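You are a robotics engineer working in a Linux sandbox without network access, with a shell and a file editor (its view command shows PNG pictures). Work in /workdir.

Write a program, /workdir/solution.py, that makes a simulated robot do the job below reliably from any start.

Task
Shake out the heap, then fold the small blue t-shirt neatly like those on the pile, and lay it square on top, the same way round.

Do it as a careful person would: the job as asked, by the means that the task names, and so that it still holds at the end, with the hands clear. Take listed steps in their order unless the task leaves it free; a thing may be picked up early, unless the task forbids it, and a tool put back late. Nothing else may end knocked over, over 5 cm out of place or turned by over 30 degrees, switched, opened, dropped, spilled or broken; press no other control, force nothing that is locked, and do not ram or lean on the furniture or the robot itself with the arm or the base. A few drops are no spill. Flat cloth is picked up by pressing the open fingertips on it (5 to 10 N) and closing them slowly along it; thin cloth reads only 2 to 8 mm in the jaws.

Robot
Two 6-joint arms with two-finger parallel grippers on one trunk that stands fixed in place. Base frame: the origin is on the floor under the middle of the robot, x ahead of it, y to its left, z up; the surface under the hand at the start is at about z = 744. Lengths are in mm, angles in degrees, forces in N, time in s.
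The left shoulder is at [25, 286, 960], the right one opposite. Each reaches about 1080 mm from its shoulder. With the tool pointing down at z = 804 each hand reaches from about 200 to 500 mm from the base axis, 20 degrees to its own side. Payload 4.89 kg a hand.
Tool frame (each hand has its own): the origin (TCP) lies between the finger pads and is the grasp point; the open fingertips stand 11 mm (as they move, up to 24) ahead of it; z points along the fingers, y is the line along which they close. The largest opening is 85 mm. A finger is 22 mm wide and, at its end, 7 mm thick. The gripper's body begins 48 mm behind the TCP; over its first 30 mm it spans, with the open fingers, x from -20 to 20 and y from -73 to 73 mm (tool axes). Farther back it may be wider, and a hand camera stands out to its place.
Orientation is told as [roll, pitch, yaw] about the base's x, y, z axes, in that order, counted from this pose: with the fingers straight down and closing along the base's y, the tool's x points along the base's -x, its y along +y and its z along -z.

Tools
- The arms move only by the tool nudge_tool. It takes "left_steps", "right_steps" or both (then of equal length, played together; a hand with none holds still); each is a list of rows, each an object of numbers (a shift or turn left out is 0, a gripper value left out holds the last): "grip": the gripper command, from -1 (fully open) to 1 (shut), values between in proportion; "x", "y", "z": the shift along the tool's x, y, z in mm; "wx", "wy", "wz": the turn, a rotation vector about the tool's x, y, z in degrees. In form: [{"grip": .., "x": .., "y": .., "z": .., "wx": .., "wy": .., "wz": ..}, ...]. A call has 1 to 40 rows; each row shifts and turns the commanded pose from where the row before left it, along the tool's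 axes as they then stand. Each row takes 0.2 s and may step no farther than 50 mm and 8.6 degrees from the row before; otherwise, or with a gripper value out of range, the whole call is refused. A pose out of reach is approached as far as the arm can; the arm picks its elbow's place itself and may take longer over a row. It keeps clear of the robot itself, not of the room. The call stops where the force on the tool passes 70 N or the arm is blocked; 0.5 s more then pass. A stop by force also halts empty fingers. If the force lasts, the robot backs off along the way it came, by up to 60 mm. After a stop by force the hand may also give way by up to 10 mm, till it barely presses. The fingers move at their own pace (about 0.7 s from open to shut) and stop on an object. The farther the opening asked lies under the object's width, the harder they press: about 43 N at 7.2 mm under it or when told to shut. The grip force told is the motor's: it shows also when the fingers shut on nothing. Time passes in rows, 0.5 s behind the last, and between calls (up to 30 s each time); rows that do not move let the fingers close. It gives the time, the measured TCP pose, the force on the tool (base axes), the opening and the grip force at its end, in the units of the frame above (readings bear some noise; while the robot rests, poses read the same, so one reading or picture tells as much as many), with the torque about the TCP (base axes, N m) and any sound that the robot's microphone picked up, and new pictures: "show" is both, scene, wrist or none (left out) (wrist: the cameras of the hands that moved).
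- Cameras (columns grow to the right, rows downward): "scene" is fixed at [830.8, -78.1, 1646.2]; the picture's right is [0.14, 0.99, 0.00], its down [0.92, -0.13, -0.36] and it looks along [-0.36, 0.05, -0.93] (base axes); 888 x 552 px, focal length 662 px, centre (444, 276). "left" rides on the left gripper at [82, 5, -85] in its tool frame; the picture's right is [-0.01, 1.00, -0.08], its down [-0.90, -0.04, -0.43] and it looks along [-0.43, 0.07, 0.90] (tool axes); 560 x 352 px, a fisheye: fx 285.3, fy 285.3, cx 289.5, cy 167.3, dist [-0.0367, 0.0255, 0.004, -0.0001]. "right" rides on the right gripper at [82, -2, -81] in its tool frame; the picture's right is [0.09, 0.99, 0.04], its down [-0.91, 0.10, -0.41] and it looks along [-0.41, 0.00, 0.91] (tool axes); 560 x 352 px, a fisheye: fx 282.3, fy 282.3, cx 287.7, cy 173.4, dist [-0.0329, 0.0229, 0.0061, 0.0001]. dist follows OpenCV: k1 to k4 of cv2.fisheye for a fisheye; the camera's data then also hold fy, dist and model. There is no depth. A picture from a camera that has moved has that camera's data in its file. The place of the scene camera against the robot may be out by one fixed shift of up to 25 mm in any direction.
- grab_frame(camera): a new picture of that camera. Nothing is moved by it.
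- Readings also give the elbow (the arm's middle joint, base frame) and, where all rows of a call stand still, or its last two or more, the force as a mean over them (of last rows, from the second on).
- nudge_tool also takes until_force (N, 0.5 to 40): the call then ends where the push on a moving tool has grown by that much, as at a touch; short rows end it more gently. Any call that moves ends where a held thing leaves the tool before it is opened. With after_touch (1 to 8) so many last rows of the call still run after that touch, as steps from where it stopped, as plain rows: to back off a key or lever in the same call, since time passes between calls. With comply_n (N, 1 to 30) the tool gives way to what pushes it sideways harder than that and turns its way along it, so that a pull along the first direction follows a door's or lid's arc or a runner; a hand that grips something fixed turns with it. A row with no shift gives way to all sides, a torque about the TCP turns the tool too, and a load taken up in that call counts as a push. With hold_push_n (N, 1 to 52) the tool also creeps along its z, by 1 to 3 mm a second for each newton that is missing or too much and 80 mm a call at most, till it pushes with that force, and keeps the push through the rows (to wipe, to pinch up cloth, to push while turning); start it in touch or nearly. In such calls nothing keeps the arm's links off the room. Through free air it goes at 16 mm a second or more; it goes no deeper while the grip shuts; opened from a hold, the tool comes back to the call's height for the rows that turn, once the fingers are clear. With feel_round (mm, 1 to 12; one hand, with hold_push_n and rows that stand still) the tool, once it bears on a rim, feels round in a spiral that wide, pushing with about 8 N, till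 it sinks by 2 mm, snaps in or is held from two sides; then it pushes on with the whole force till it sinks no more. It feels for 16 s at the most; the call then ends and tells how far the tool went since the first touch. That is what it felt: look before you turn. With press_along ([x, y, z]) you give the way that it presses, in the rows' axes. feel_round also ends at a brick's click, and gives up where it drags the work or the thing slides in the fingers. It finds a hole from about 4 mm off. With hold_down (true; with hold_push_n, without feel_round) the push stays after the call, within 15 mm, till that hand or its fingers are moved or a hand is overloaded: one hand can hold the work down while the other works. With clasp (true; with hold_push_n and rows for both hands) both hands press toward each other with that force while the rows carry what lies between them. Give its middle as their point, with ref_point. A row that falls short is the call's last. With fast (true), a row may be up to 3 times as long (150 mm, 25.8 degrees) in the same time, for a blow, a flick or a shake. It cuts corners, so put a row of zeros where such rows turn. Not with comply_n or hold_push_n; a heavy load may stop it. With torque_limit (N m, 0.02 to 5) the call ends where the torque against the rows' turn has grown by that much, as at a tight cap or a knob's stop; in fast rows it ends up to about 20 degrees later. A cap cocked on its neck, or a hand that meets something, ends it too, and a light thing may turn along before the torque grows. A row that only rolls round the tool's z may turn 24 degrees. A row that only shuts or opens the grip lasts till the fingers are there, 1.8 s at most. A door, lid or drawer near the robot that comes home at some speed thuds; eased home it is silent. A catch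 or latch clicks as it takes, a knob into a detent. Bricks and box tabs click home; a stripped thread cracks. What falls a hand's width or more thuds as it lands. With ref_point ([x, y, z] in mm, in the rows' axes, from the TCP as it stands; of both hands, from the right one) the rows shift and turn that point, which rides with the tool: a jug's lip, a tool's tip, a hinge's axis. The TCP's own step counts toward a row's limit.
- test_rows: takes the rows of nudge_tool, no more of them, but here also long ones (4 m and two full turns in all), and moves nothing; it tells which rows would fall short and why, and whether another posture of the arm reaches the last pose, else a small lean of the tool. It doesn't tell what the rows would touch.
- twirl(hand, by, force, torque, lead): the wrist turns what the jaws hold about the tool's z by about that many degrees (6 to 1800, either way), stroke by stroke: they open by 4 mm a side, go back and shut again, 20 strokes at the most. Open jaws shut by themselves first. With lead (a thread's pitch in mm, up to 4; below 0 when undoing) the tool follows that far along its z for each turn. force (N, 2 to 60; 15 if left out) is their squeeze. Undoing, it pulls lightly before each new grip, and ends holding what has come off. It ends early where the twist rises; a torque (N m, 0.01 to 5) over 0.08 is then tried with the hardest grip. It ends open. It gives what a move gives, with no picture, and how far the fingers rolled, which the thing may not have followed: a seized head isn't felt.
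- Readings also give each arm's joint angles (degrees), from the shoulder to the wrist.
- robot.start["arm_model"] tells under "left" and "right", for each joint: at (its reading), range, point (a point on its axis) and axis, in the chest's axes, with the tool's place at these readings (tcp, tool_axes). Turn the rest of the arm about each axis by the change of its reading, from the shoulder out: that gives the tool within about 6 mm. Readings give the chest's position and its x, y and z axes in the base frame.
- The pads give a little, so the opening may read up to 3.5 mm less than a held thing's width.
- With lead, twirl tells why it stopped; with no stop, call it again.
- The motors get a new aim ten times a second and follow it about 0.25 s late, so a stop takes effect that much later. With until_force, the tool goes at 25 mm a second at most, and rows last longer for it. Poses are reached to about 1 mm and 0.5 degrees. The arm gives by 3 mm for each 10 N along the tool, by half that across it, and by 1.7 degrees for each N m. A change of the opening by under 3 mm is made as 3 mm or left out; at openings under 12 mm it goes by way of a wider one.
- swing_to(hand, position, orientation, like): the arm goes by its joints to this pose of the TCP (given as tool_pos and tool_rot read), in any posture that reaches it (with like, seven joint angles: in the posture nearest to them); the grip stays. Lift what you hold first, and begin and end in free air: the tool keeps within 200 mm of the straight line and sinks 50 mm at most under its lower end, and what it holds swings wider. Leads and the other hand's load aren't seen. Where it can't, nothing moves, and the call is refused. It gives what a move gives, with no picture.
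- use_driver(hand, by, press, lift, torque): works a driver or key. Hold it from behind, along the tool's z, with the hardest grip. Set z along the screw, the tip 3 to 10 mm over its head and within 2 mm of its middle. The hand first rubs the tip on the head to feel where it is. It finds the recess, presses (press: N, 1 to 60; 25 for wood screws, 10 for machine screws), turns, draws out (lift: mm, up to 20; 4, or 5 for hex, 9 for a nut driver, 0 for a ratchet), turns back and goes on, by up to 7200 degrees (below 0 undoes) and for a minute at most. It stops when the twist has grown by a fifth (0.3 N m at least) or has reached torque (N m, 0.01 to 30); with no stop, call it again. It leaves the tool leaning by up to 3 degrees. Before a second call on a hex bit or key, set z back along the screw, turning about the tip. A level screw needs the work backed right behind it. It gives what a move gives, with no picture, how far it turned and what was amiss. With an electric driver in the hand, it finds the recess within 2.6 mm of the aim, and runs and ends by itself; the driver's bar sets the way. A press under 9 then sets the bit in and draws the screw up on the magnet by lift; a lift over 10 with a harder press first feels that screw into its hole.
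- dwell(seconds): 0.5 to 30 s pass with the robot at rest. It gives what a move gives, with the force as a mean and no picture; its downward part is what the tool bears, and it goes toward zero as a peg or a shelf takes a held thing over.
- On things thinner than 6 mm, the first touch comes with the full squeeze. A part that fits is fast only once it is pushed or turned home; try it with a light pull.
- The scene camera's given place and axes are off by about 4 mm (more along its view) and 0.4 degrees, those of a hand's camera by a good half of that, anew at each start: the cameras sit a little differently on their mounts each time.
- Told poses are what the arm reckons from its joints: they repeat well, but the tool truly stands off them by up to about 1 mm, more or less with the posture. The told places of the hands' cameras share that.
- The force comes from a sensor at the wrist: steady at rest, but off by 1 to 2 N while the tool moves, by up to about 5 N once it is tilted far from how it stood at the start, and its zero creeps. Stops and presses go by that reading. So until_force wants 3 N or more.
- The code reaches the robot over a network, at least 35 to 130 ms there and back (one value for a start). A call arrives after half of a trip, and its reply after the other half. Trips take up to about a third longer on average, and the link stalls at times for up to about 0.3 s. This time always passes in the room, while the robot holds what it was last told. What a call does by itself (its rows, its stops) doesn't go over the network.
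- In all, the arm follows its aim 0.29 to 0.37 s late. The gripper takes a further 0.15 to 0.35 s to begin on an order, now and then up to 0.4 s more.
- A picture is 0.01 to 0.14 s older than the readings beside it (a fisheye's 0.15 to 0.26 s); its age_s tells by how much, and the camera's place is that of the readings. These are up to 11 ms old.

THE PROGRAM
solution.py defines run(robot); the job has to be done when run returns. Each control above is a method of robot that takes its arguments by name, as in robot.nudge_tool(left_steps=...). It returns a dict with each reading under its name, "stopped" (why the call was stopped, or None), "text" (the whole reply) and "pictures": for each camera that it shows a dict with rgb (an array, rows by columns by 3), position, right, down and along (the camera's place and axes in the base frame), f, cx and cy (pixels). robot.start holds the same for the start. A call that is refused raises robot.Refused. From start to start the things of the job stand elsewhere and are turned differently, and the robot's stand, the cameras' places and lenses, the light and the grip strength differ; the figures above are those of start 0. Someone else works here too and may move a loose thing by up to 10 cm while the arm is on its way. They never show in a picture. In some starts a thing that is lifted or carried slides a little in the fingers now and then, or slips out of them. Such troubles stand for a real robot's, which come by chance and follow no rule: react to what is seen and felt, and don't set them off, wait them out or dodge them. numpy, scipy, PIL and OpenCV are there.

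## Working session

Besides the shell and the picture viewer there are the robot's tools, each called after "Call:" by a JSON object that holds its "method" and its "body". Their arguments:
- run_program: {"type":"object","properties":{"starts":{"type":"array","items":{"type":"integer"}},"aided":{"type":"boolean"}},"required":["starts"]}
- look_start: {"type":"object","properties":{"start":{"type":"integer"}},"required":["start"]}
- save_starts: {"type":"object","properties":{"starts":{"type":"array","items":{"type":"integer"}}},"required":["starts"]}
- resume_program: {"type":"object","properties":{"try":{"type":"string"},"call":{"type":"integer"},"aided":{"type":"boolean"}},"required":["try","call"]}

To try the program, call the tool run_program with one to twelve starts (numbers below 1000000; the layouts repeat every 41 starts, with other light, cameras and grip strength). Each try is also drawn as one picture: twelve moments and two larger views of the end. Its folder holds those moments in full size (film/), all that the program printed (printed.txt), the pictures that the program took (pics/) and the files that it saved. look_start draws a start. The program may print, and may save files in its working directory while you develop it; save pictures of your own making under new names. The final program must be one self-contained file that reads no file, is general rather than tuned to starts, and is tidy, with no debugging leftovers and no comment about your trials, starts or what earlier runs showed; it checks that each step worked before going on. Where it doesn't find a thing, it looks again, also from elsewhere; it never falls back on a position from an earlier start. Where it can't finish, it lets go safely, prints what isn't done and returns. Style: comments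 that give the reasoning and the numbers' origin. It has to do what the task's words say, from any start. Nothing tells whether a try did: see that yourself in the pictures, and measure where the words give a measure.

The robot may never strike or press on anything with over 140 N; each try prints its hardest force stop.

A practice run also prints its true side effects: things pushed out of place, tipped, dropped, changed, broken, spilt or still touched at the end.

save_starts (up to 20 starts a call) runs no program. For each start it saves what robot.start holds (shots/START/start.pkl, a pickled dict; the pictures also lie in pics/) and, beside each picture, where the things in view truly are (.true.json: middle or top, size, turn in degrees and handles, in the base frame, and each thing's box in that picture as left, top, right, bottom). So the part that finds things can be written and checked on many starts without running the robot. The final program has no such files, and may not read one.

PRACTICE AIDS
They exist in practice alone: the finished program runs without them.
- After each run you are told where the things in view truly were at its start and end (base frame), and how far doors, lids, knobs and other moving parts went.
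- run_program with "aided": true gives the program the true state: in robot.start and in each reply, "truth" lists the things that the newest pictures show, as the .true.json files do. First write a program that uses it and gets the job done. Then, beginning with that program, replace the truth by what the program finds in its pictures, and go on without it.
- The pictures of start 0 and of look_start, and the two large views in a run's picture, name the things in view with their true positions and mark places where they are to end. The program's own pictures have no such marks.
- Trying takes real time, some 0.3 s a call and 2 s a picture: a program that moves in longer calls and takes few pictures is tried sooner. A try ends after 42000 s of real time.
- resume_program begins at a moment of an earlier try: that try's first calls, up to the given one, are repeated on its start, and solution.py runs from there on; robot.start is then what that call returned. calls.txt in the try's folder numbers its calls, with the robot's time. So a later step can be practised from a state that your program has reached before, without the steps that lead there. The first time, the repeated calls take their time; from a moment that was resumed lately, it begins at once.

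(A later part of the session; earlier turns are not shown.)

```bash
cd /workdir; cat src/j_spread.py dev/dbg.py dev/mk.sh dev/res.py dev/pin.py dev/ed.py dev/acts.sh dev/dry.sh; cat dev/t11.py dev/fake.py
```

```text
# ---------------------------------------------------------------- shaking out

# Each laying starts with the hem of what hangs just clear of the table and goes farther
# than it sinks, so that the table's drag pulls the cloth smooth.
ROUGH_LAYING = Laying([(400, 410), (380, 350), (50, 40), (0, 10)],
                      both_sides([(0, 0), (0, 250), (150, 230), (320, 160)]), angles=range(70, 121, 10), lean=0)
HEM_LAYING = Laying([(470, 445), (450, 405), (45, 38), (0, 10)],
                    both_sides([(0, 0), (0, 156), (200, 156), (300, 235), (420, 80)]), angles=range(60, 101, 10))
SWAP_LAYING = Laying([(200, 440), (250, 220), (45, 38), (0, 10)], both_sides([(0, 0), (0, 156), (300, 200)]),
                     [(10, -145, 0), (10, 145, 0)], range(-20, 11, 10))


class Spreader(Layer):
    """Gets the shirt from any state to lying flat and face up."""

    def leaned_clear(self, path):
        """The same places, with the hands leaned as far as the arms' room asks."""
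        path = np.array(path)
        return self.planner.refine(path, path, np.tile([Planner.FIXED] * 3 + [0.1] * 3, (len(path), 2, 1)))[0]

    def shake(self, hands, sideways):
        one, other, top = self.leaned_clear([self.shifted(hands, [*side * sideways, -45 * abs(side)]) for side in (1, -1, 0)])
        if abs(top - self.aim).max() > 3:
            self.play([top])
        self.play([one, one, other, other] * 2 + [top] * 4, fast=True)
        self.check_hold(hands)

    def draw_out(self, spots, level=0.0):
        """Lifts the shirt by the first of the (place, way in) spots in reach, shakes it and draws it
        out along the table. With a level, the jaws shut at that height and don't press."""
        top = np.array([560, 330])
        for grip, inward in spots:
            lift = filled([[*grip, level, 0, 0, 0], [*(0.75 * grip + 0.25 * top), 300 + 2 * level, 0, 0, 0], [*top, 560, 0, 0, 0]])
            down = filled([lift[-1], [500, 280, 470, 0, 0, 0], [490, 690, 70, 0, 0, 0], [490, 760, 10, 0, 0, 0]])
            plan = self.plan_carry({LEFT: np.vstack([lift, down[1:]])}, {LEFT: heading(inward)}, (0, -45, 45, 90))
            if plan:
                break
        else:
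            raise OutOfReach("no edge of the shirt is in reach")
        path = plan[1]
        if level:
            self.travel(path[0], opening={LEFT: 50})
            self.play(path[1:2], speed=60)
            self.set_jaws([LEFT], 0)
        else:
            self.pinch(path, [LEFT], 40, 25)
        self.expected = WORK_MIDDLE + [0, 50]
        self.play(path[2:len(lift) + 1])
        self.check_hold([LEFT])
        self.shake([LEFT], np.array([0, 65]))
        self.lay(path[len(lift) + 1:], [LEFT])

    def draw_out_by_rim(self, shirt, tips):
        """Takes a tip that is clear of the pile; a shirt that has none is plucked off the pile."""
        spots = [(tip + 20 * shirt.inward(tip), shirt.inward(tip)) for tip in tips if self.from_pile(tip) > 60]
        if spots:
            self.draw_out(spots)
        else:
            self.draw_out([(self.pile.place([-60, 0]), toward(self.pile.angle))], self.pile_top + 10)

    def spread(self, plan, opening, height, feel_taut=False):
        """Lifts the shirt by two points, pulls it taut between them, shakes it and lays it out."""
        self.pinch(plan.lift, BOTH, opening, height)
        self.play(plan.lift[2:])
        self.check_hold(BOTH)
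        line, down = unit(self.aim[LEFT, :3] - self.aim[RIGHT, :3]), plan.down.copy()
        if feel_taut:
            wide = down[0].copy()
            wide[LEFT, :3] += 55 * line
            self.play(self.leaned_clear([wide]), speed=25, until_force=3)
            # 3 N stretch the knit by some 8 mm, which it is given back.
            down[:, LEFT, :3] += (np.subtract(*(self.aim - down[0])[:, :3]) @ line - 8) * line
            down = self.leaned_clear(down)
        self.play(down[:1], speed=100)
        self.shake(BOTH, 25 * turned(line[:2], 90))
        self.held, self.trail = down[-2, :, :2], toward(plan.site.angle)
        self.expected = self.held.mean(0) + 180 * self.trail
        self.lay(down[1:], BOTH)

    def spread_roughly(self, shirt, tips):
        """Gives the hand that took the first tip."""
        inward = np.array([shirt.inward(tip) for tip in tips])
        grips = tips + 20 * inward
        order = [0, 1] if (tips[0] - tips[1]) @ toward(75) > 0 else [1, 0]
        left, right = grips[order]
        plans = self.pair_plans(left, right, [heading(v) for v in inward[order]], turned(unit(left - right), 90),
                                ROUGH_LAYING, (0, -45, 45, 90), span=445)
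        self.spread(cheapest(plans), 40, 20, feel_taut=True)
        return order[0]

    def spread_by_hem(self, shirt, hem, laying, flips):
        """Lays the shirt out from the corners of its hem, turned over or not as flips allows."""
        outward = turned(unit([[-1, -1], [-1, 1]]), hem.angle)
        grips = [shirt.nearest(corner + 30 * out) - 14 * out
                 for corner, out in zip(hem.place([[0, -HALF_BODY], [0, HALF_BODY]]), outward)]
        plans = [plan for left, right in (grips[::-1] if flip else grips for flip in flips)
                 for plan in self.pair_plans(left, right, [hem.angle] * 2, turned(unit(left - right), 90),
                                             laying, (0, -35, 35, 90), span=2 * HALF_BODY - 24)]
        self.spread(cheapest(plans), 32, 12)

    def find_hem(self, shirt, last):
        """The hem trails behind a shirt that was held by its ends, and leads one that was held by it."""
        for misfit, hem in shirt.matches(HEM):
            if last in ("ends", "apex", "apex again"):
                fits = misfit < (12 if shirt.area > 90000 else 7) and toward(hem.angle) @ self.trail < -0.7
            elif last in ("turned", "laid"):
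                fits = misfit < 12 and toward(hem.angle) @ self.trail > 0.7
            else:
                fits = misfit < 5 and last != "stuck"
            if fits:
                return hem
        return None

    def lay_flat(self):
        """Works from whatever can be gripped toward the hem's corners: one tip, the two ends of the
        drawn-out shirt, the point that then hangs lowest, the hem. Gives the shirt, its hem and its yoke."""
        last = hand = None
        for _ in range(16):
            shirt = self.find_shirt()
            hem = shirt and self.find_hem(shirt, last)
            face_up = hem and shirt.print_area > (3000 if last == "laid" else 1000)
            try:
                if last == "laid" and face_up:
                    for misfit, yoke in shirt.matches(YOKE):
                        if misfit < 5 and norm(yoke.origin - hem.place([LENGTH, 0])) < 45:
                            return shirt, hem, yoke
                if last == "turned" and hem:
                    self.spread_by_hem(shirt, hem, HEM_LAYING, [not face_up])
                    last = "laid"
                elif hem:
                    # With the hem pointing away from the robot, either hand can take either corner next.
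                    self.spread_by_hem(shirt, hem, SWAP_LAYING, [False, True])
                    last = "turned"
                elif shirt and last in ("ends", "apex"):
                    apex, line = shirt.rim[(shirt.rim @ self.trail).argmax()], unit(np.subtract(*self.held))
                    ends = [shirt.nearest(self.held[LEFT] + 40 * line), shirt.nearest(self.held[RIGHT] - 40 * line)]
                    other = max(ends, key=lambda end: norm(end - apex)) if last == "ends" else ends[hand]
                    hand = self.spread_roughly(shirt, np.array([apex, other]))
                    last = "apex" if last == "ends" else "apex again"
                elif shirt and (last == "drawn again" or last == "drawn" and norm(np.subtract(*shirt.ends())) > 400):
                    self.spread_roughly(shirt, shirt.ends())
                    last = "ends"
                elif shirt and last == "drawn":
                    self.draw_out_by_rim(shirt, sorted(shirt.ends(), key=lambda end: end[1]))
                    last = "drawn again"
                else:
                    self.draw_out_by_rim(shirt, shirt.tips() if shirt else [])
                    last = "drawn"
            except Trouble as trouble:
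                self.recover(trouble)
                last = "stuck" if isinstance(trouble, OutOfReach) else None
        raise Trouble("the shirt did not come to lie flat")


# ---- development logging
import time as _time, pickle as _pickle, os as _os, traceback as _tb
_LOG=open("log.txt","w"); _T0=_time.time(); _N=[0]; _TRUTH={}; _B=[None]; LENIENT=[]
np.set_printoptions(precision=1,suppress=True,linewidth=200)
def log(*a): print(f"[{_time.time()-_T0:.0f}s]",*a,flush=True,file=_LOG)
def _note(r):
    for t in r.get('truth') or []:
        if t['name'].startswith('small'): _TRUTH['shirt']=t
    P=[t for t in r.get('truth') or [] if t['name'].startswith('folded')]
    if P: _TRUTH['pile']=P
def dump(tag,**k):
    _N[0]+=1; _pickle.dump(dict(k,truth=dict(_TRUTH)),open(f'd{_N[0]:03d}_{tag}.pkl','wb')); log('dump',_N[0],tag)
def wrapm(cls,name,before=None,after=None):
    f=getattr(cls,name)
    def g(s,*a,**k):
        if before: before(s,*a,**k)
        r=f(s,*a,**k)
        if after: after(s,r,*a,**k)
        return r
    setattr(cls,name,g)
def _sent(s,_,rows,**o):
    _B[0]=s; r=s.reply; H=list(rows); m=s.measured()
    log(f"  clk {r['clock']} n={len(rows[H[0]])} {o or ''}",*[f"{'LR'[h]} {m[h].round(1).tolist()} F{s.reading('force')[h].tolist()} w{s.reading('grip_width')[h]}" for h in H],(r['stopped'] or '')[:70])
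wrapm(Body,'send',after=_sent)
def _pic(s,camera):
    _B[0]=s; r=s.robot.grab_frame(camera=camera); _note(r); return r['pictures'][camera]
Body.picture=_pic
wrapm(Looker,'shots',after=lambda s,r,*a:dump('look',shots=r,table=s.table))
wrapm(Looker,'scene_shots',after=lambda s,r:dump('scene',shots=r,table=s.table))
wrapm(Looker,'pile_moved',after=lambda s,r:log('pile_moved',r,s.scene_shift))
wrapm(Body,'in_reach',after=lambda s,ok,path:ok or log('NOT IN REACH',path[[len(path)//2,-1]].round().tolist()))
wrapm(Handler,'plan_carry',after=lambda s,p,*a,**k:log('plan',p and (round(p[0]),p[1][[1,-2]].round().astype(int).tolist())))
def hook(s,tag): dump('hang_'+tag,left=s.picture('left'),right=s.picture('right'),scene=s.picture('scene'),aim=s.aim.copy())
def tr(b,tag,f=None):
    t=_TRUTH.get('shirt'); f=f or Frame([0,0],0); g=lambda P:np.c_[f.local(np.array(P)[:,:2]),np.array(P)[:,2]-b.table].round().astype(int).tolist()
    if t: log('TR',tag,'top',round(t['top_z']-b.table),'own',g(t['own_corners']),'neck,c',g([t['neck'],t['centre']]),'box',g(t['corners']))
    if tag=='result' and 'pile' in _TRUTH: log('TR pile',[(g([p['centre']]),g(p['corners'])) for p in _TRUTH['pile']])
wrapm(Looker,'find_pile',after=lambda s,r,*a:log('PILE',r[0].origin,*[round(float(x),1) for x in(r[0].angle,r[0].length,r[0].width,r[1])],'fill',round(r[0].fill,2),'print',r[0].printed.mean(0)))
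wrapm(Looker,'prepare',after=lambda s,r:(log('table',s.table,'bars',vars(s.planner.airer)),_pickle.dump(dict(table=s.table,airer=vars(s.planner.airer),pile=vars(s.pile),top=s.pile_top,shift=s.scene_shift),open('state.pkl','wb'))))
wrapm(Spreader,'find_hem',after=lambda s,r,shirt,last:log('HEM',last,bool(r),'area',shirt.area,'print',shirt.print_area,'whole',shirt.whole,[round(float(m[0]),1) for m in shirt.matches(HEM)[:2]],r and _TRUTH and r.local(np.array(_TRUTH['shirt']['own_corners'])[:2,:2]).round().tolist()))
def _act(name): return lambda s,*a,**k:log('ACT',name,s.reply['clock'])
for _n,_l in dict(draw_out='draw',spread_roughly='rough',fold_first_side='first',fold_second_side='second',fold_in_half='half',stack='carry').items(): wrapm(Folder,_n,before=_act(_l))
wrapm(Folder,'spread_by_hem',before=lambda s,sh,hem,l,fl:log('ACT','hem' if l is HEM_LAYING else 'swap',s.reply['clock'],fl))
wrapm(Folder,'recover',before=lambda s,t:log('TROUBLE',t,_tb.format_exc()))
_dm=demand
def demand(what,**l):
    log('CHECK',what,*[f"{n}={v:.0f}{'' if a<=v<=b else '!'}" for n,(v,a,b) in l.items()])
    if not any(w in what for w in LENIENT): _dm(what,**l)
cd /workdir/dev; cat ../src/[a-y]_*.py dbg.py keys.py "$@" > ../solution.py
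"""res.py RUN k..: strip, packet, result and side views"""
from close import *
ims=[]
for k in sys.argv[2:]:
    r=f'{sys.argv[1]}_start{k}'; L=labels(r); N=list(L); T=[]
    h=[n for n in N if 'half' in L[n]]; c=[n for n in N if 'carry' in L[n]]; f=lambda n:f'/workdir/runs/{r}/d{n:03d}_look.pkl'
    if c: h=[n for n in h if n<c[-1]]
    if h: T+=[sharp(f(h[-1]),240,480/330,lv=10)]+[sharp(f(n),150,300/330,lv=18) for n in N[N.index(h[-1])+1:][:1]]
    if c: T+=[sharp(f(n),150,300/330,lv=56) for n in N[N.index(c[-1])+3:][:2][-1:]]
    for s in glob.glob(f'/workdir/runs/{r}/*side.pkl')[-1:]: T+=[cv2.resize(c['rgb'][0:260,160:420],(330,330)) for c in load(s)['cams']]
    ims+=T+[np.zeros((330,330,3),np.uint8)]*(5-len(T))
save(grid(ims,5))
"""pin.py RUN ACT keys..: the pinches of an action"""
import sys,re,glob
for d in sorted(glob.glob(f'../runs/{sys.argv[1]}_start*'),key=lambda d:int(d.split('start')[1])):
    T=open(d+'/log.txt').read(); m=re.search(r'\{.*\}',T.split('\n')[0]); V=eval(m[0]) if m else {}
    for seg in T.split('ACT '+sys.argv[2])[1:]:
        seg=seg.split('ACT ')[0].split('\n'); I=[i for i,l in enumerate(seg) if 'hold_push' in l]
        if not I: continue
        tab=float(re.search(r'table ([\d.]+)',T)[1])
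        def f(l,full=True): return ' '.join((f"{h} z{eval(p)[2]-tab:.0f} ln({eval(p)[3]:.0f},{eval(p)[4]:.0f}) s{eval(p)[5]:.0f} F{eval(F)[2]:.0f} " if full else '')+f"w{w}" for h,p,F,w in re.findall(r'([LR]) (\[.*?\]) F(\[.*?\]) w([\d.]+)',l))
        print(d.split('start')[1],*[V.get(k) for k in sys.argv[3:]],'|',f(seg[I[0]]),'|',f(seg[I[0]+1]))
def sub(f,*pairs):
    p=f if '/' in f else '/workdir/src/'+f+'.py'; s=open(p).read()
    for a,b in zip(pairs[::2],pairs[1::2]):
        if isinstance(a,tuple):
            i=s.index(a[0]); j=s.index(a[1],i+1) if a[1] else len(s); s=s[:i]+b+s[j:]
        else:
            assert s.count(a)==1,(s.count(a),a); s=s.replace(a,b)
    open(p,'w').write(s)
# acts.sh RUN
for d in $(ls -d ../runs/$1_start* | sort -t t -k3 -n); do echo -n "${d##*start}: "; grep -hE "\] (ACT|TROUBLE|LATE|DONE)" $d/log.txt | sed 's/^\[[0-9]*s\] //; s/ACT \([a-z]*\).*/\1/; s/TROUBLE.*/!/' | paste -s -d' '; done
cd /workdir/dev; export OMP_NUM_THREADS=1
python3 t11.py 0 1 2 3 4 8 > /tmp/o1.txt 2>&1 &  python3 t11.py 5 6 7 9 10 11 > /tmp/o2.txt 2>&1; wait; cat /tmp/o1.txt /tmp/o2.txt | cut -c1-${1:-200}
"""Dry run of the whole program on drawn shirts: t11.py STARTS"""
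import os,fake,pickle,sys,numpy as np
os.makedirs('/tmp/w'+str(os.getpid()),exist_ok=True); src=open('../solution.py').read(); L=pickle.load(open('layouts.pkl','rb')); os.chdir('/tmp/w'+str(os.getpid())); exec(compile(src,'/workdir/solution.py','exec'))
def dump(*a,**k): pass
exec(open('/workdir/dev/why.py').read())
CUT=np.array(both_sides(NECKLINE+[(-115,247),(-191,193),(-178,156),(-430,156)]),float)
class V: pass
def drawn(poly,pr=None):
    v=V(); v.points=np.moveaxis(np.indices(CELLS),0,-1)*CELL+CORNER; m=np.zeros(CELLS,np.uint8); cv2.fillPoly(m,[to_cell(poly)[:,::-1].round().astype(np.int32)],1)
    v.seen=np.ones(CELLS,bool); v.blue=m*0.2
    if pr is not None: v.blue[norm(v.points-pr)<36]=-0.1
    return Cloth(v,m>0)
def rect(f,l,w,pr=None): return drawn(f.place(np.array([[1,1],[-1,1],[-1,-1],[1,-1]])*[l/2,w/2]),pr and f.place(pr))
def home(b): b.aim_camera(np.array([*b.expected,b.table+440]),(4,0))
S={}
for n in('draw_out','spread_roughly','spread_by_hem','fold_first_side','fold_second_side','fold_in_half','stack'): wrapm(Folder,n,before=lambda s,*a,n=n:S.update(act=n,a=a))
_c=cheapest
def cheapest(p): S['plan']=_c(p); return S['plan']
def shirt_now(b,*_):
    home(b); act,a=S['act'],S['a']; P=CUT+[430,0]; Q=P.copy(); Q[:,0]=np.minimum(Q[:,0],320)
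    if act is None: return drawn(np.array([[650,100],[750,100],[750,250],[650,250]]))
    if act=='draw_out': return drawn(np.array([[490,320],[430,500],[480,770],[560,500]]))
    if act=='spread_roughly': return drawn(Frame(b.held.mean(0)+300*b.trail,heading(-b.trail)).place(Q))
    if act=='spread_by_hem':
        f=Frame(b.held.mean(0)-12*b.trail,heading(b.trail)); S['n']+=1
        return drawn(f.place(P),f.place([270,0]) if S['n']>2 else None) if a[2] is HEM_LAYING else drawn(f.place(Q),f.place([250,0]) if S['n']<2 else None)
    if act=='fold_first_side': s=S['plan'].site; P=CUT+[232,82]; P[:,1]=np.maximum(P[:,1],0); return drawn(Frame(s.place([-12,0]),s.angle-90).place(P))
    if act=='fold_second_side': return rect(Frame(a[1].place([14,83]),a[1].angle),436,166)
    if act=='fold_in_half': return rect(Frame(a[0].place([-112,0]),a[0].angle+180),212,172,[-50,0])
def prep(b):
    l=S['l']; b.planner.table=l['table']; b.play([[[560,450,1100,0,0,0],PARKED]]); b.planner.airer=Frame(*l['airer']) if 'airer' in l else Frame(l['bars'][0,0,:2],heading(l['bars'][1,1]-l['bars'][0,1]))
    b.pile=Oblong(rect(Frame(l['c'],l['az']),216,176,[-50,0]),l['az']); b.pile_top=41; b.expected=np.array([700,150.])
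    b.find_pile=lambda n,lv=None:(b.aim_camera(np.array([*n,b.table+400]),(4,0)),(b.pile,80 if lv else 41))[1]
Looker.prepare=prep; Looker.find_shirt=shirt_now; ATTEMPTS=1
for k in map(int,sys.argv[1:]):
    S.update(act=None,a=None,l=L[k],n=0); _LOG.flush(); n0=len(open('log.txt').readlines()); print('---',k); run(fake.Fake(k,lambda *a:[])); _LOG.flush()
    T=[l.split('] ',1)[1].strip() for l in open('log.txt').readlines()[n0:] if l[0]=='[']
    if os.environ.get('V'): print('\n'.join(t for t in T if 'clk' not in t))
    else: print(' '.join(t.split()[1].strip('(,') for t in T if t[:4] in('plan','ACT ')),[t for t in T if 'LATE' in t or '!' in t])
"""Kinematic stand-in for the robot, to catch errors before a costly try."""
import pickle,numpy as np
from scipy.spatial.transform import Rotation as Rot
class Fake:
    class Refused(Exception): pass
    def __init__(s,start,pics):
        s.start=pickle.load(open(f'/workdir/shots/{start}/start.pkl','rb')); s.st=dict(s.start); s.pics=pics
        s.R={h:Rot.from_euler('xyz',s.st[h+'_tool_rot'],degrees=True).as_matrix()@np.diag([-1.,1,-1]) for h in('left','right')}
        s.mount={}
        for h in s.R:
            c=s.start['pictures'][h]; s.mount[h]={k:s.R[h].T@(c[k]-(np.array(s.st[h+'_tool_pos']) if k=='position' else 0)) for k in('position','right','down','along')}
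    def nudge_tool(s,left_steps=None,right_steps=None,**o):
        s.st['stopped']=None; k=3 if o.get('fast') else 1
        for h,rows in(('left',left_steps),('right',right_steps)):
            if not rows: continue
            assert len(rows)<=40
            for i,r in enumerate(rows):
                d=np.array([r.get(a,0) for a in 'xyz'],float); w=np.array([r.get('w'+a,0) for a in 'xyz'],float)
                if np.linalg.norm(d)>50*k or np.linalg.norm(w)>8.6*k: raise s.Refused(f'row too long {d} {w}')
                s.st[h+'_tool_pos']=(s.st[h+'_tool_pos']+s.R[h]@d).tolist(); s.R[h]=s.R[h]@Rot.from_rotvec(w,degrees=True).as_matrix()
                if 'grip' in r: s.st[h+'_grip_width']=max(3,(1-r['grip'])*42.5)
                if 'until_force' in o and i>=len(rows)//2-1: s.st['stopped']='changed by as much'; break
            s.st[h+'_tool_rot']=Rot.from_matrix(s.R[h]@np.diag([-1.,1,-1])).as_euler('xyz',degrees=True).tolist(); n=len(rows)
        s.st['clock']=round(s.st['clock']+0.2*n+0.6,1); return dict(s.st)
    def dwell(s,seconds): s.st['stopped']=None; return dict(s.st)
    def test_rows(s,**k): return {'text':'every row is in reach'}
    def grab_frame(s,camera):
        c=dict(s.start['pictures'][camera])
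        if camera!='scene':
            for k,v in s.mount[camera].items(): c[k]=s.R[camera]@v+(np.array(s.st[camera+'_tool_pos']) if k=='position' else 0)
        truth=s.pics(s,c); return {'pictures':{camera:c},'truth':truth}
```

```bash
cd /workdir/dev; export OMP_NUM_THREADS=1; python3 res.py 011 9 10 11 13; cat close.py lib.py; sh acts.sh 011; for k in 8 9 10 11 12 13 14 15 16 18 19; do echo "== $k"; grep -hE "ACT (half|carry)|PILE|TR (strip|packet|result)" ../runs/011_start$k/log.txt | cut -c1-230 | head -8; done; head -5 ../runs/011_start10/calls.txt
```

```text
"""close.py RUN COLS R k:n k:n ... : sharp close-ups of looks"""
from stages import *
def sharp(f,r=150,mm=0.8,marks=True,at=None,lv=6):
    d=load(f); lv=d.get('level',d['table']+lv); v=TopView(d['shots'],lv); eye=d['shots'][0][0]['position'][:2]
    c=at if at is not None else min([(p.min(0)+p.max(0))/2 for p in [v.points[m] for m in v.cloths()]],key=lambda c:norm(c-eye))
    n=int(2*r/mm); g=np.moveaxis(np.indices((n,n)),0,-1)*mm+c-r; P=np.dstack([g,np.full((n,n),lv)]); best=np.zeros((n,n)); im=np.zeros((n,n,3),np.uint8)
    for cam,poses in d['shots']:
        p=project(cam,P); q=sample(TopView.clear_part(cam,poses),p); im[q>best]=cv2.remap(cam['rgb'],*np.moveaxis(p.astype(np.float32),-1,0),cv2.INTER_CUBIC)[q>best]; best=np.maximum(best,q*4)
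    t=d['truth'].get('shirt')
    if t and marks:
        for p,col in zip(t['own_corners']+[t['neck']],[(255,0,0),(255,0,255),(255,255,0),(255,255,255),(0,255,0)]): cv2.circle(im,tuple(int(x) for x in ((np.array(p[:2])-c+r)/mm)[::-1]),2,col,-1)
    return text(im,re.sub(r'.*start(\d+)/d0*(\d+)_.*',r'\1:\2 ',f))
if __name__=='__main__':
    r=float(sys.argv[3]); n=int(sys.argv[2])
    save(grid([sharp(glob.glob(f'/workdir/runs/{sys.argv[1]}_start{a.split(":")[0]}/d{int(a.split(":")[1]):03d}_look.pkl')[0],r,2*r*n/1800) for a in sys.argv[4:]],n))
import glob,pickle,sys,os,time
exec(''.join(open(f).read() for f in sorted(glob.glob('/workdir/src/[a-y]_*.py'))))
def load(f): return pickle.load(open(f,'rb'))
def save(im,name='m0'): cv2.imwrite(f'/workdir/pics/{name}.png',im[...,::-1])
def grid(ims,cols):
    h=max(i.shape[0] for i in ims);w=max(i.shape[1] for i in ims);r=(len(ims)+cols-1)//cols
    W=np.zeros((h*r,w*cols,3),np.uint8)
    for k,i in enumerate(ims): W[k//cols*h:k//cols*h+i.shape[0],k%cols*w:k%cols*w+i.shape[1]]=i
    return W
def px(p): return tuple(int(round(v)) for v in to_cell(p)[::-1])
def text(im,t,at=(3,12)):
    cv2.putText(im,t,at,0,0.42,(0,0,0),3); cv2.putText(im,t,at,0,0.42,(255,255,255),1); return im
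8: draw rough swap hem swap hem first second half ! draw LATE
9: draw rough swap hem first second half carry DONE 368.8
10: draw rough rough swap hem swap hem first second half carry ! draw LATE
11: draw rough rough swap hem first second half carry DONE 393.2
12: draw rough swap hem first second half ! draw rough rough LATE
13: draw rough rough swap hem first second half carry !
14: draw rough rough swap ! draw rough swap hem first second half ! LATE
15: draw rough rough rough draw rough rough swap hem first second half carry DONE 519.5
16: draw rough rough swap hem first second half ! draw rough LATE
17: draw rough rough swap hem first second ! draw rough rough LATE
18: draw rough swap hem first second half ! draw rough rough LATE
19: draw rough rough swap hem first second half carry DONE 413.5
== 8
[39s] PILE [417.   68.2] -2.0 217.0 178.7 39.1 fill 0.96 print [-54.6   3. ]
[2278s] TR strip top 39 own [[-196, -13, 29], [-203, 20, 24], [126, -52, 36], [121, 60, 19]] neck,c [[208, 9, 2], [14, 3, 9]] box [[-220, -66, 11], [203, -68, 13], [211, 74, 8], [-217, 68, 5]]
[2278s] ACT half 341.6
== 9
[38s] PILE [490.2  45.2] -26.0 218.4 177.9 35.2 fill 0.96 print [-56.8   2.4]
[1883s] TR strip top 37 own [[-193, -10, 21], [-192, 27, 31], [119, -71, 34], [123, 71, 13]] neck,c [[211, 5, 2], [15, 2, 9]] box [[-212, -72, 5], [205, -70, 14], [210, 79, 12], [-209, 67, 12]]
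[1883s] ACT half 252.4
[2124s] TR packet top 51 own [[88, 6, 21], [89, -22, 27], [-18, 7, 16], [-10, -69, 21]] neck,c [[69, -6, 31], [-17, -3, 17]] box [[112, 68, 6], [-106, 84, 20], [-109, -80, 18], [100, -77, 10]]
[2379s] ACT carry 311.7
[2390s] PILE [490.  45.] -25.8 218.2 177.4 35.3 fill 0.95 print [-56.5   2.5]
[2763s] PILE [491.7  43.7] -25.7 210.3 171.6 77.3 fill 0.95 print [-62.5   1.5]
[2763s] TR result top 95 own [[93, -3, 61], [84, -10, 65], [-12, 5, 70], [-1, -72, 80]] neck,c [[68, -2, 65], [-7, -4, 60]] box [[95, 71, 42], [-86, 76, 47], [-73, -86, 49], [85, -79, 45]]
== 10
[38s] PILE [537.4  -0.3] -57.9 218.4 179.9 34.2 fill 0.95 print [-55.2   2.6]
[2526s] TR strip top 34 own [[-208, -32, 25], [-204, 32, 12], [128, -51, 25], [106, 46, 19]] neck,c [[206, 3, 2], [14, -3, 9]] box [[-220, -88, 7], [205, -75, 11], [207, 78, 11], [-213, 72, 7]]
[2526s] ACT half 376.4
[2692s] TR packet top 49 own [[103, 30, 25], [95, -38, 13], [1, 52, 9], [-23, -50, 15]] neck,c [[74, -11, 23], [-14, 2, 15]] box [[119, 84, 7], [-97, 92, 16], [-112, -79, 9], [104, -76, 6]]
[2692s] ACT carry 404.1
[2703s] PILE [537.4  -0.3] -57.8 218.3 179.4 34.7 fill 0.96 print [-55.1   2.8]
== 11
[40s] PILE [384.8 -31.7] -1.9 218.4 178.2 36.0 fill 0.96 print [-55.6   2.4]
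[2056s] TR strip top 34 own [[-210, -18, 18], [-205, 31, 16], [112, -54, 26], [125, 51, 8]] neck,c [[204, -1, 2], [12, -1, 8]] box [[-221, -86, 4], [203, -72, 10], [203, 81, 15], [-209, 81, 4]]
[2056s] ACT half 302.9
[2243s] TR packet top 44 own [[97, 20, 18], [90, -34, 14], [4, 37, 9], [-7, -45, 23]] neck,c [[89, -7, 12], [-10, 1, 14]] box [[110, 88, 3], [-99, 88, 23], [-93, -94, 23], [91, -84, 13]]
[2243s] ACT carry 332.7
[2254s] PILE [385.2 -31.7] -1.8 219.0 178.3 35.9 fill 0.96 print [-55.7   2.3]
[2557s] PILE [385.9 -38.5] 4.0 211.1 190.2 84.1 fill 0.93 print [-55.4   8.1]
[2557s] TR result top 96 own [[92, 18, 52], [66, -42, 44], [-13, 32, 62], [-38, -41, 65]] neck,c [[80, -8, 44], [-8, -5, 59]] box [[83, -65, 41], [90, 80, 49], [-93, 81, 58], [-69, -114, 57]]
== 12
[41s] PILE [385.8 -28.1] -7.3 217.6 178.2 36.4 fill 0.96 print [-55.6   2.6]
[1637s] TR strip top 36 own [[-211, -20, 15], [-205, 9, 24], [118, -55, 25], [132, 57, 11]] neck,c [[208, -3, 2], [14, -5, 8]] box [[-213, -85, 5], [203, -83, 9], [212, 68, 4], [-210, 71, 11]]
[1637s] ACT half 252.5
[1793s] PILE [385.9 -27.9] -7.3 217.7 178.3 36.4 fill 0.96 print [-55.5   2.6]
== 13
[39s] PILE [391.  -31.4] 43.4 215.5 177.5 40.0 fill 0.96 print [-53.8   2.3]
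[2092s] TR strip top 42 own [[-201, -54, 9], [-208, 19, 14], [115, -47, 28], [121, 52, 15]] neck,c [[207, -1, 2], [14, -5, 9]] box [[-215, -99, 4], [208, -80, 5], [206, 71, 8], [-213, 72, 5]]
[2092s] ACT half 297.0
[2357s] TR packet top 60 own [[99, 53, 8], [103, -24, 11], [-10, 19, 5], [5, -54, 14]] neck,c [[37, -8, 38], [-13, 3, 14]] box [[114, 93, 3], [-97, 94, 11], [-101, -84, 10], [99, -79, 12]]
[2357s] ACT carry 329.2
[2368s] PILE [391.  -31.5] 43.3 215.9 177.9 39.3 fill 0.96 print [-54.    2.2]
== 14
[38s] PILE [468.2   0.9] -10.9 216.2 177.3 37.1 fill 0.96 print [-54.5   2.5]
[1420s] PILE [468.3   0.7] -10.9 216.7 177.3 37.1 fill 0.96 print [-55.    2.6]
[2963s] TR strip top 29 own [[-201, -8, 26], [-213, 10, 20], [114, -43, 25], [126, 62, 18]] neck,c [[207, 3, 2], [13, 0, 9]] box [[-215, -79, 10], [206, -76, 9], [221, 55, 2], [-216, 73, 2]]
[2963s] ACT half 416.1
[3072s] PILE [468.2   0.8] -10.9 216.3 177.4 37.1 fill 0.96 print [-54.7   2.6]
== 15
[38s] PILE [468.1  -0.5] 58.7 217.7 179.1 35.4 fill 0.96 print [-55.4   2.8]
[3226s] TR strip top 28 own [[-214, -34, 16], [-209, 16, 16], [110, -59, 28], [112, 45, 19]] neck,c [[207, -2, 2], [10, -5, 7]] box [[-214, -90, 12], [204, -81, 8], [204, 78, 5], [-216, 79, 13]]
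[3226s] ACT half 431.7
[3366s] TR packet top 46 own [[102, 26, 17], [94, -19, 12], [11, 57, 10], [15, -41, 13]] neck,c [[72, -4, 35], [-3, 4, 14]] box [[105, 87, 11], [-98, 84, 21], [-86, -89, 11], [101, -86, 9]]
[3366s] ACT carry 460.2
[3377s] PILE [468.   -0.6] 58.6 218.1 179.2 34.9 fill 0.96 print [-55.6   2.7]
[3599s] PILE [462.6  -4.3] 62.2 210.3 180.7 55.7 fill 0.94 print [-52.    3.7]
[3599s] TR result top 91 own [[63, 34, 48], [50, -47, 32], [7, 56, 52], [2, -42, 59]] neck,c [[68, -1, 41], [-10, 0, 56]] box [[78, -67, 45], [77, 81, 58], [-100, 79, 60], [-71, -97, 49]]
== 16
[41s] PILE [412.8  16.5] 9.7 217.7 177.8 36.1 fill 0.96 print [-55.5   2.6]
[2474s] TR strip top 30 own [[-204, -3, 8], [-203, 25, 15], [115, -51, 23], [120, 47, 24]] neck,c [[208, 3, 1], [12, 0, 8]] box [[-215, -75, 9], [204, -75, 10], [209, 72, 2], [-215, 63, 7]]
[2474s] ACT half 303.9
[2707s] PILE [412.5  16.5] 9.8 217.1 177.4 36.6 fill 0.96 print [-55.4   2.6]
== 18
[42s] PILE [401.7 -12.5] -8.8 218.5 178.9 36.9 fill 0.96 print [-55.9   2.2]
[1701s] TR strip top 44 own [[-215, -11, 10], [-211, 21, 17], [112, -48, 18], [110, 47, 12]] neck,c [[208, 2, 3], [11, 0, 10]] box [[-218, -83, 13], [202, -76, 12], [207, 70, 5], [-216, 79, 11]]
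[1701s] ACT half 267.8
[1848s] PILE [401.3 -12.6] -8.9 218.0 178.9 36.6 fill 0.96 print [-55.6   2.1]
== 19
[39s] PILE [497.  35.] -22.5 218.8 178.6 33.0 fill 0.96 print [-56.6   2.5]
[2168s] TR strip top 35 own [[-214, -11, 17], [-200, 20, 14], [111, -59, 27], [132, 59, 11]] neck,c [[205, -5, 2], [12, -1, 8]] box [[-213, -79, 4], [201, -83, 9], [211, 67, 4], [-212, 72, 9]]
[2168s] ACT half 299.5
[2383s] TR packet top 45 own [[100, 2, 17], [84, -25, 12], [23, 13, 11], [38, -49, 18]] neck,c [[47, -2, 34], [-1, 0, 15]] box [[102, 69, 2], [-96, 79, 22], [-86, -83, 15], [95, -80, 8]]
[2617s] ACT carry 357.1
[2629s] PILE [496.9  34.7] -22.2 218.9 178.6 32.9 fill 0.95 print [-56.4   2.6]
[2870s] PILE [496.1  30.8] -23.2 212.3 177.8 73.0 fill 0.93 print [-50.9   6. ]
[2870s] TR result top 87 own [[73, -57, 36], [50, -74, 40], [20, -28, 45], [3, 59, 39]] neck,c [[74, 1, 60], [-8, -10, 55]] box [[74, 83, 52], [-79, 75, 53], [-86, -89, 55], [63, -95, 49]]
1 1.7 s nudge_tool
2 4.6 s nudge_tool
3 7.0 s nudge_tool
4 8.1 s dwell
5 8.3 s grab_frame
```

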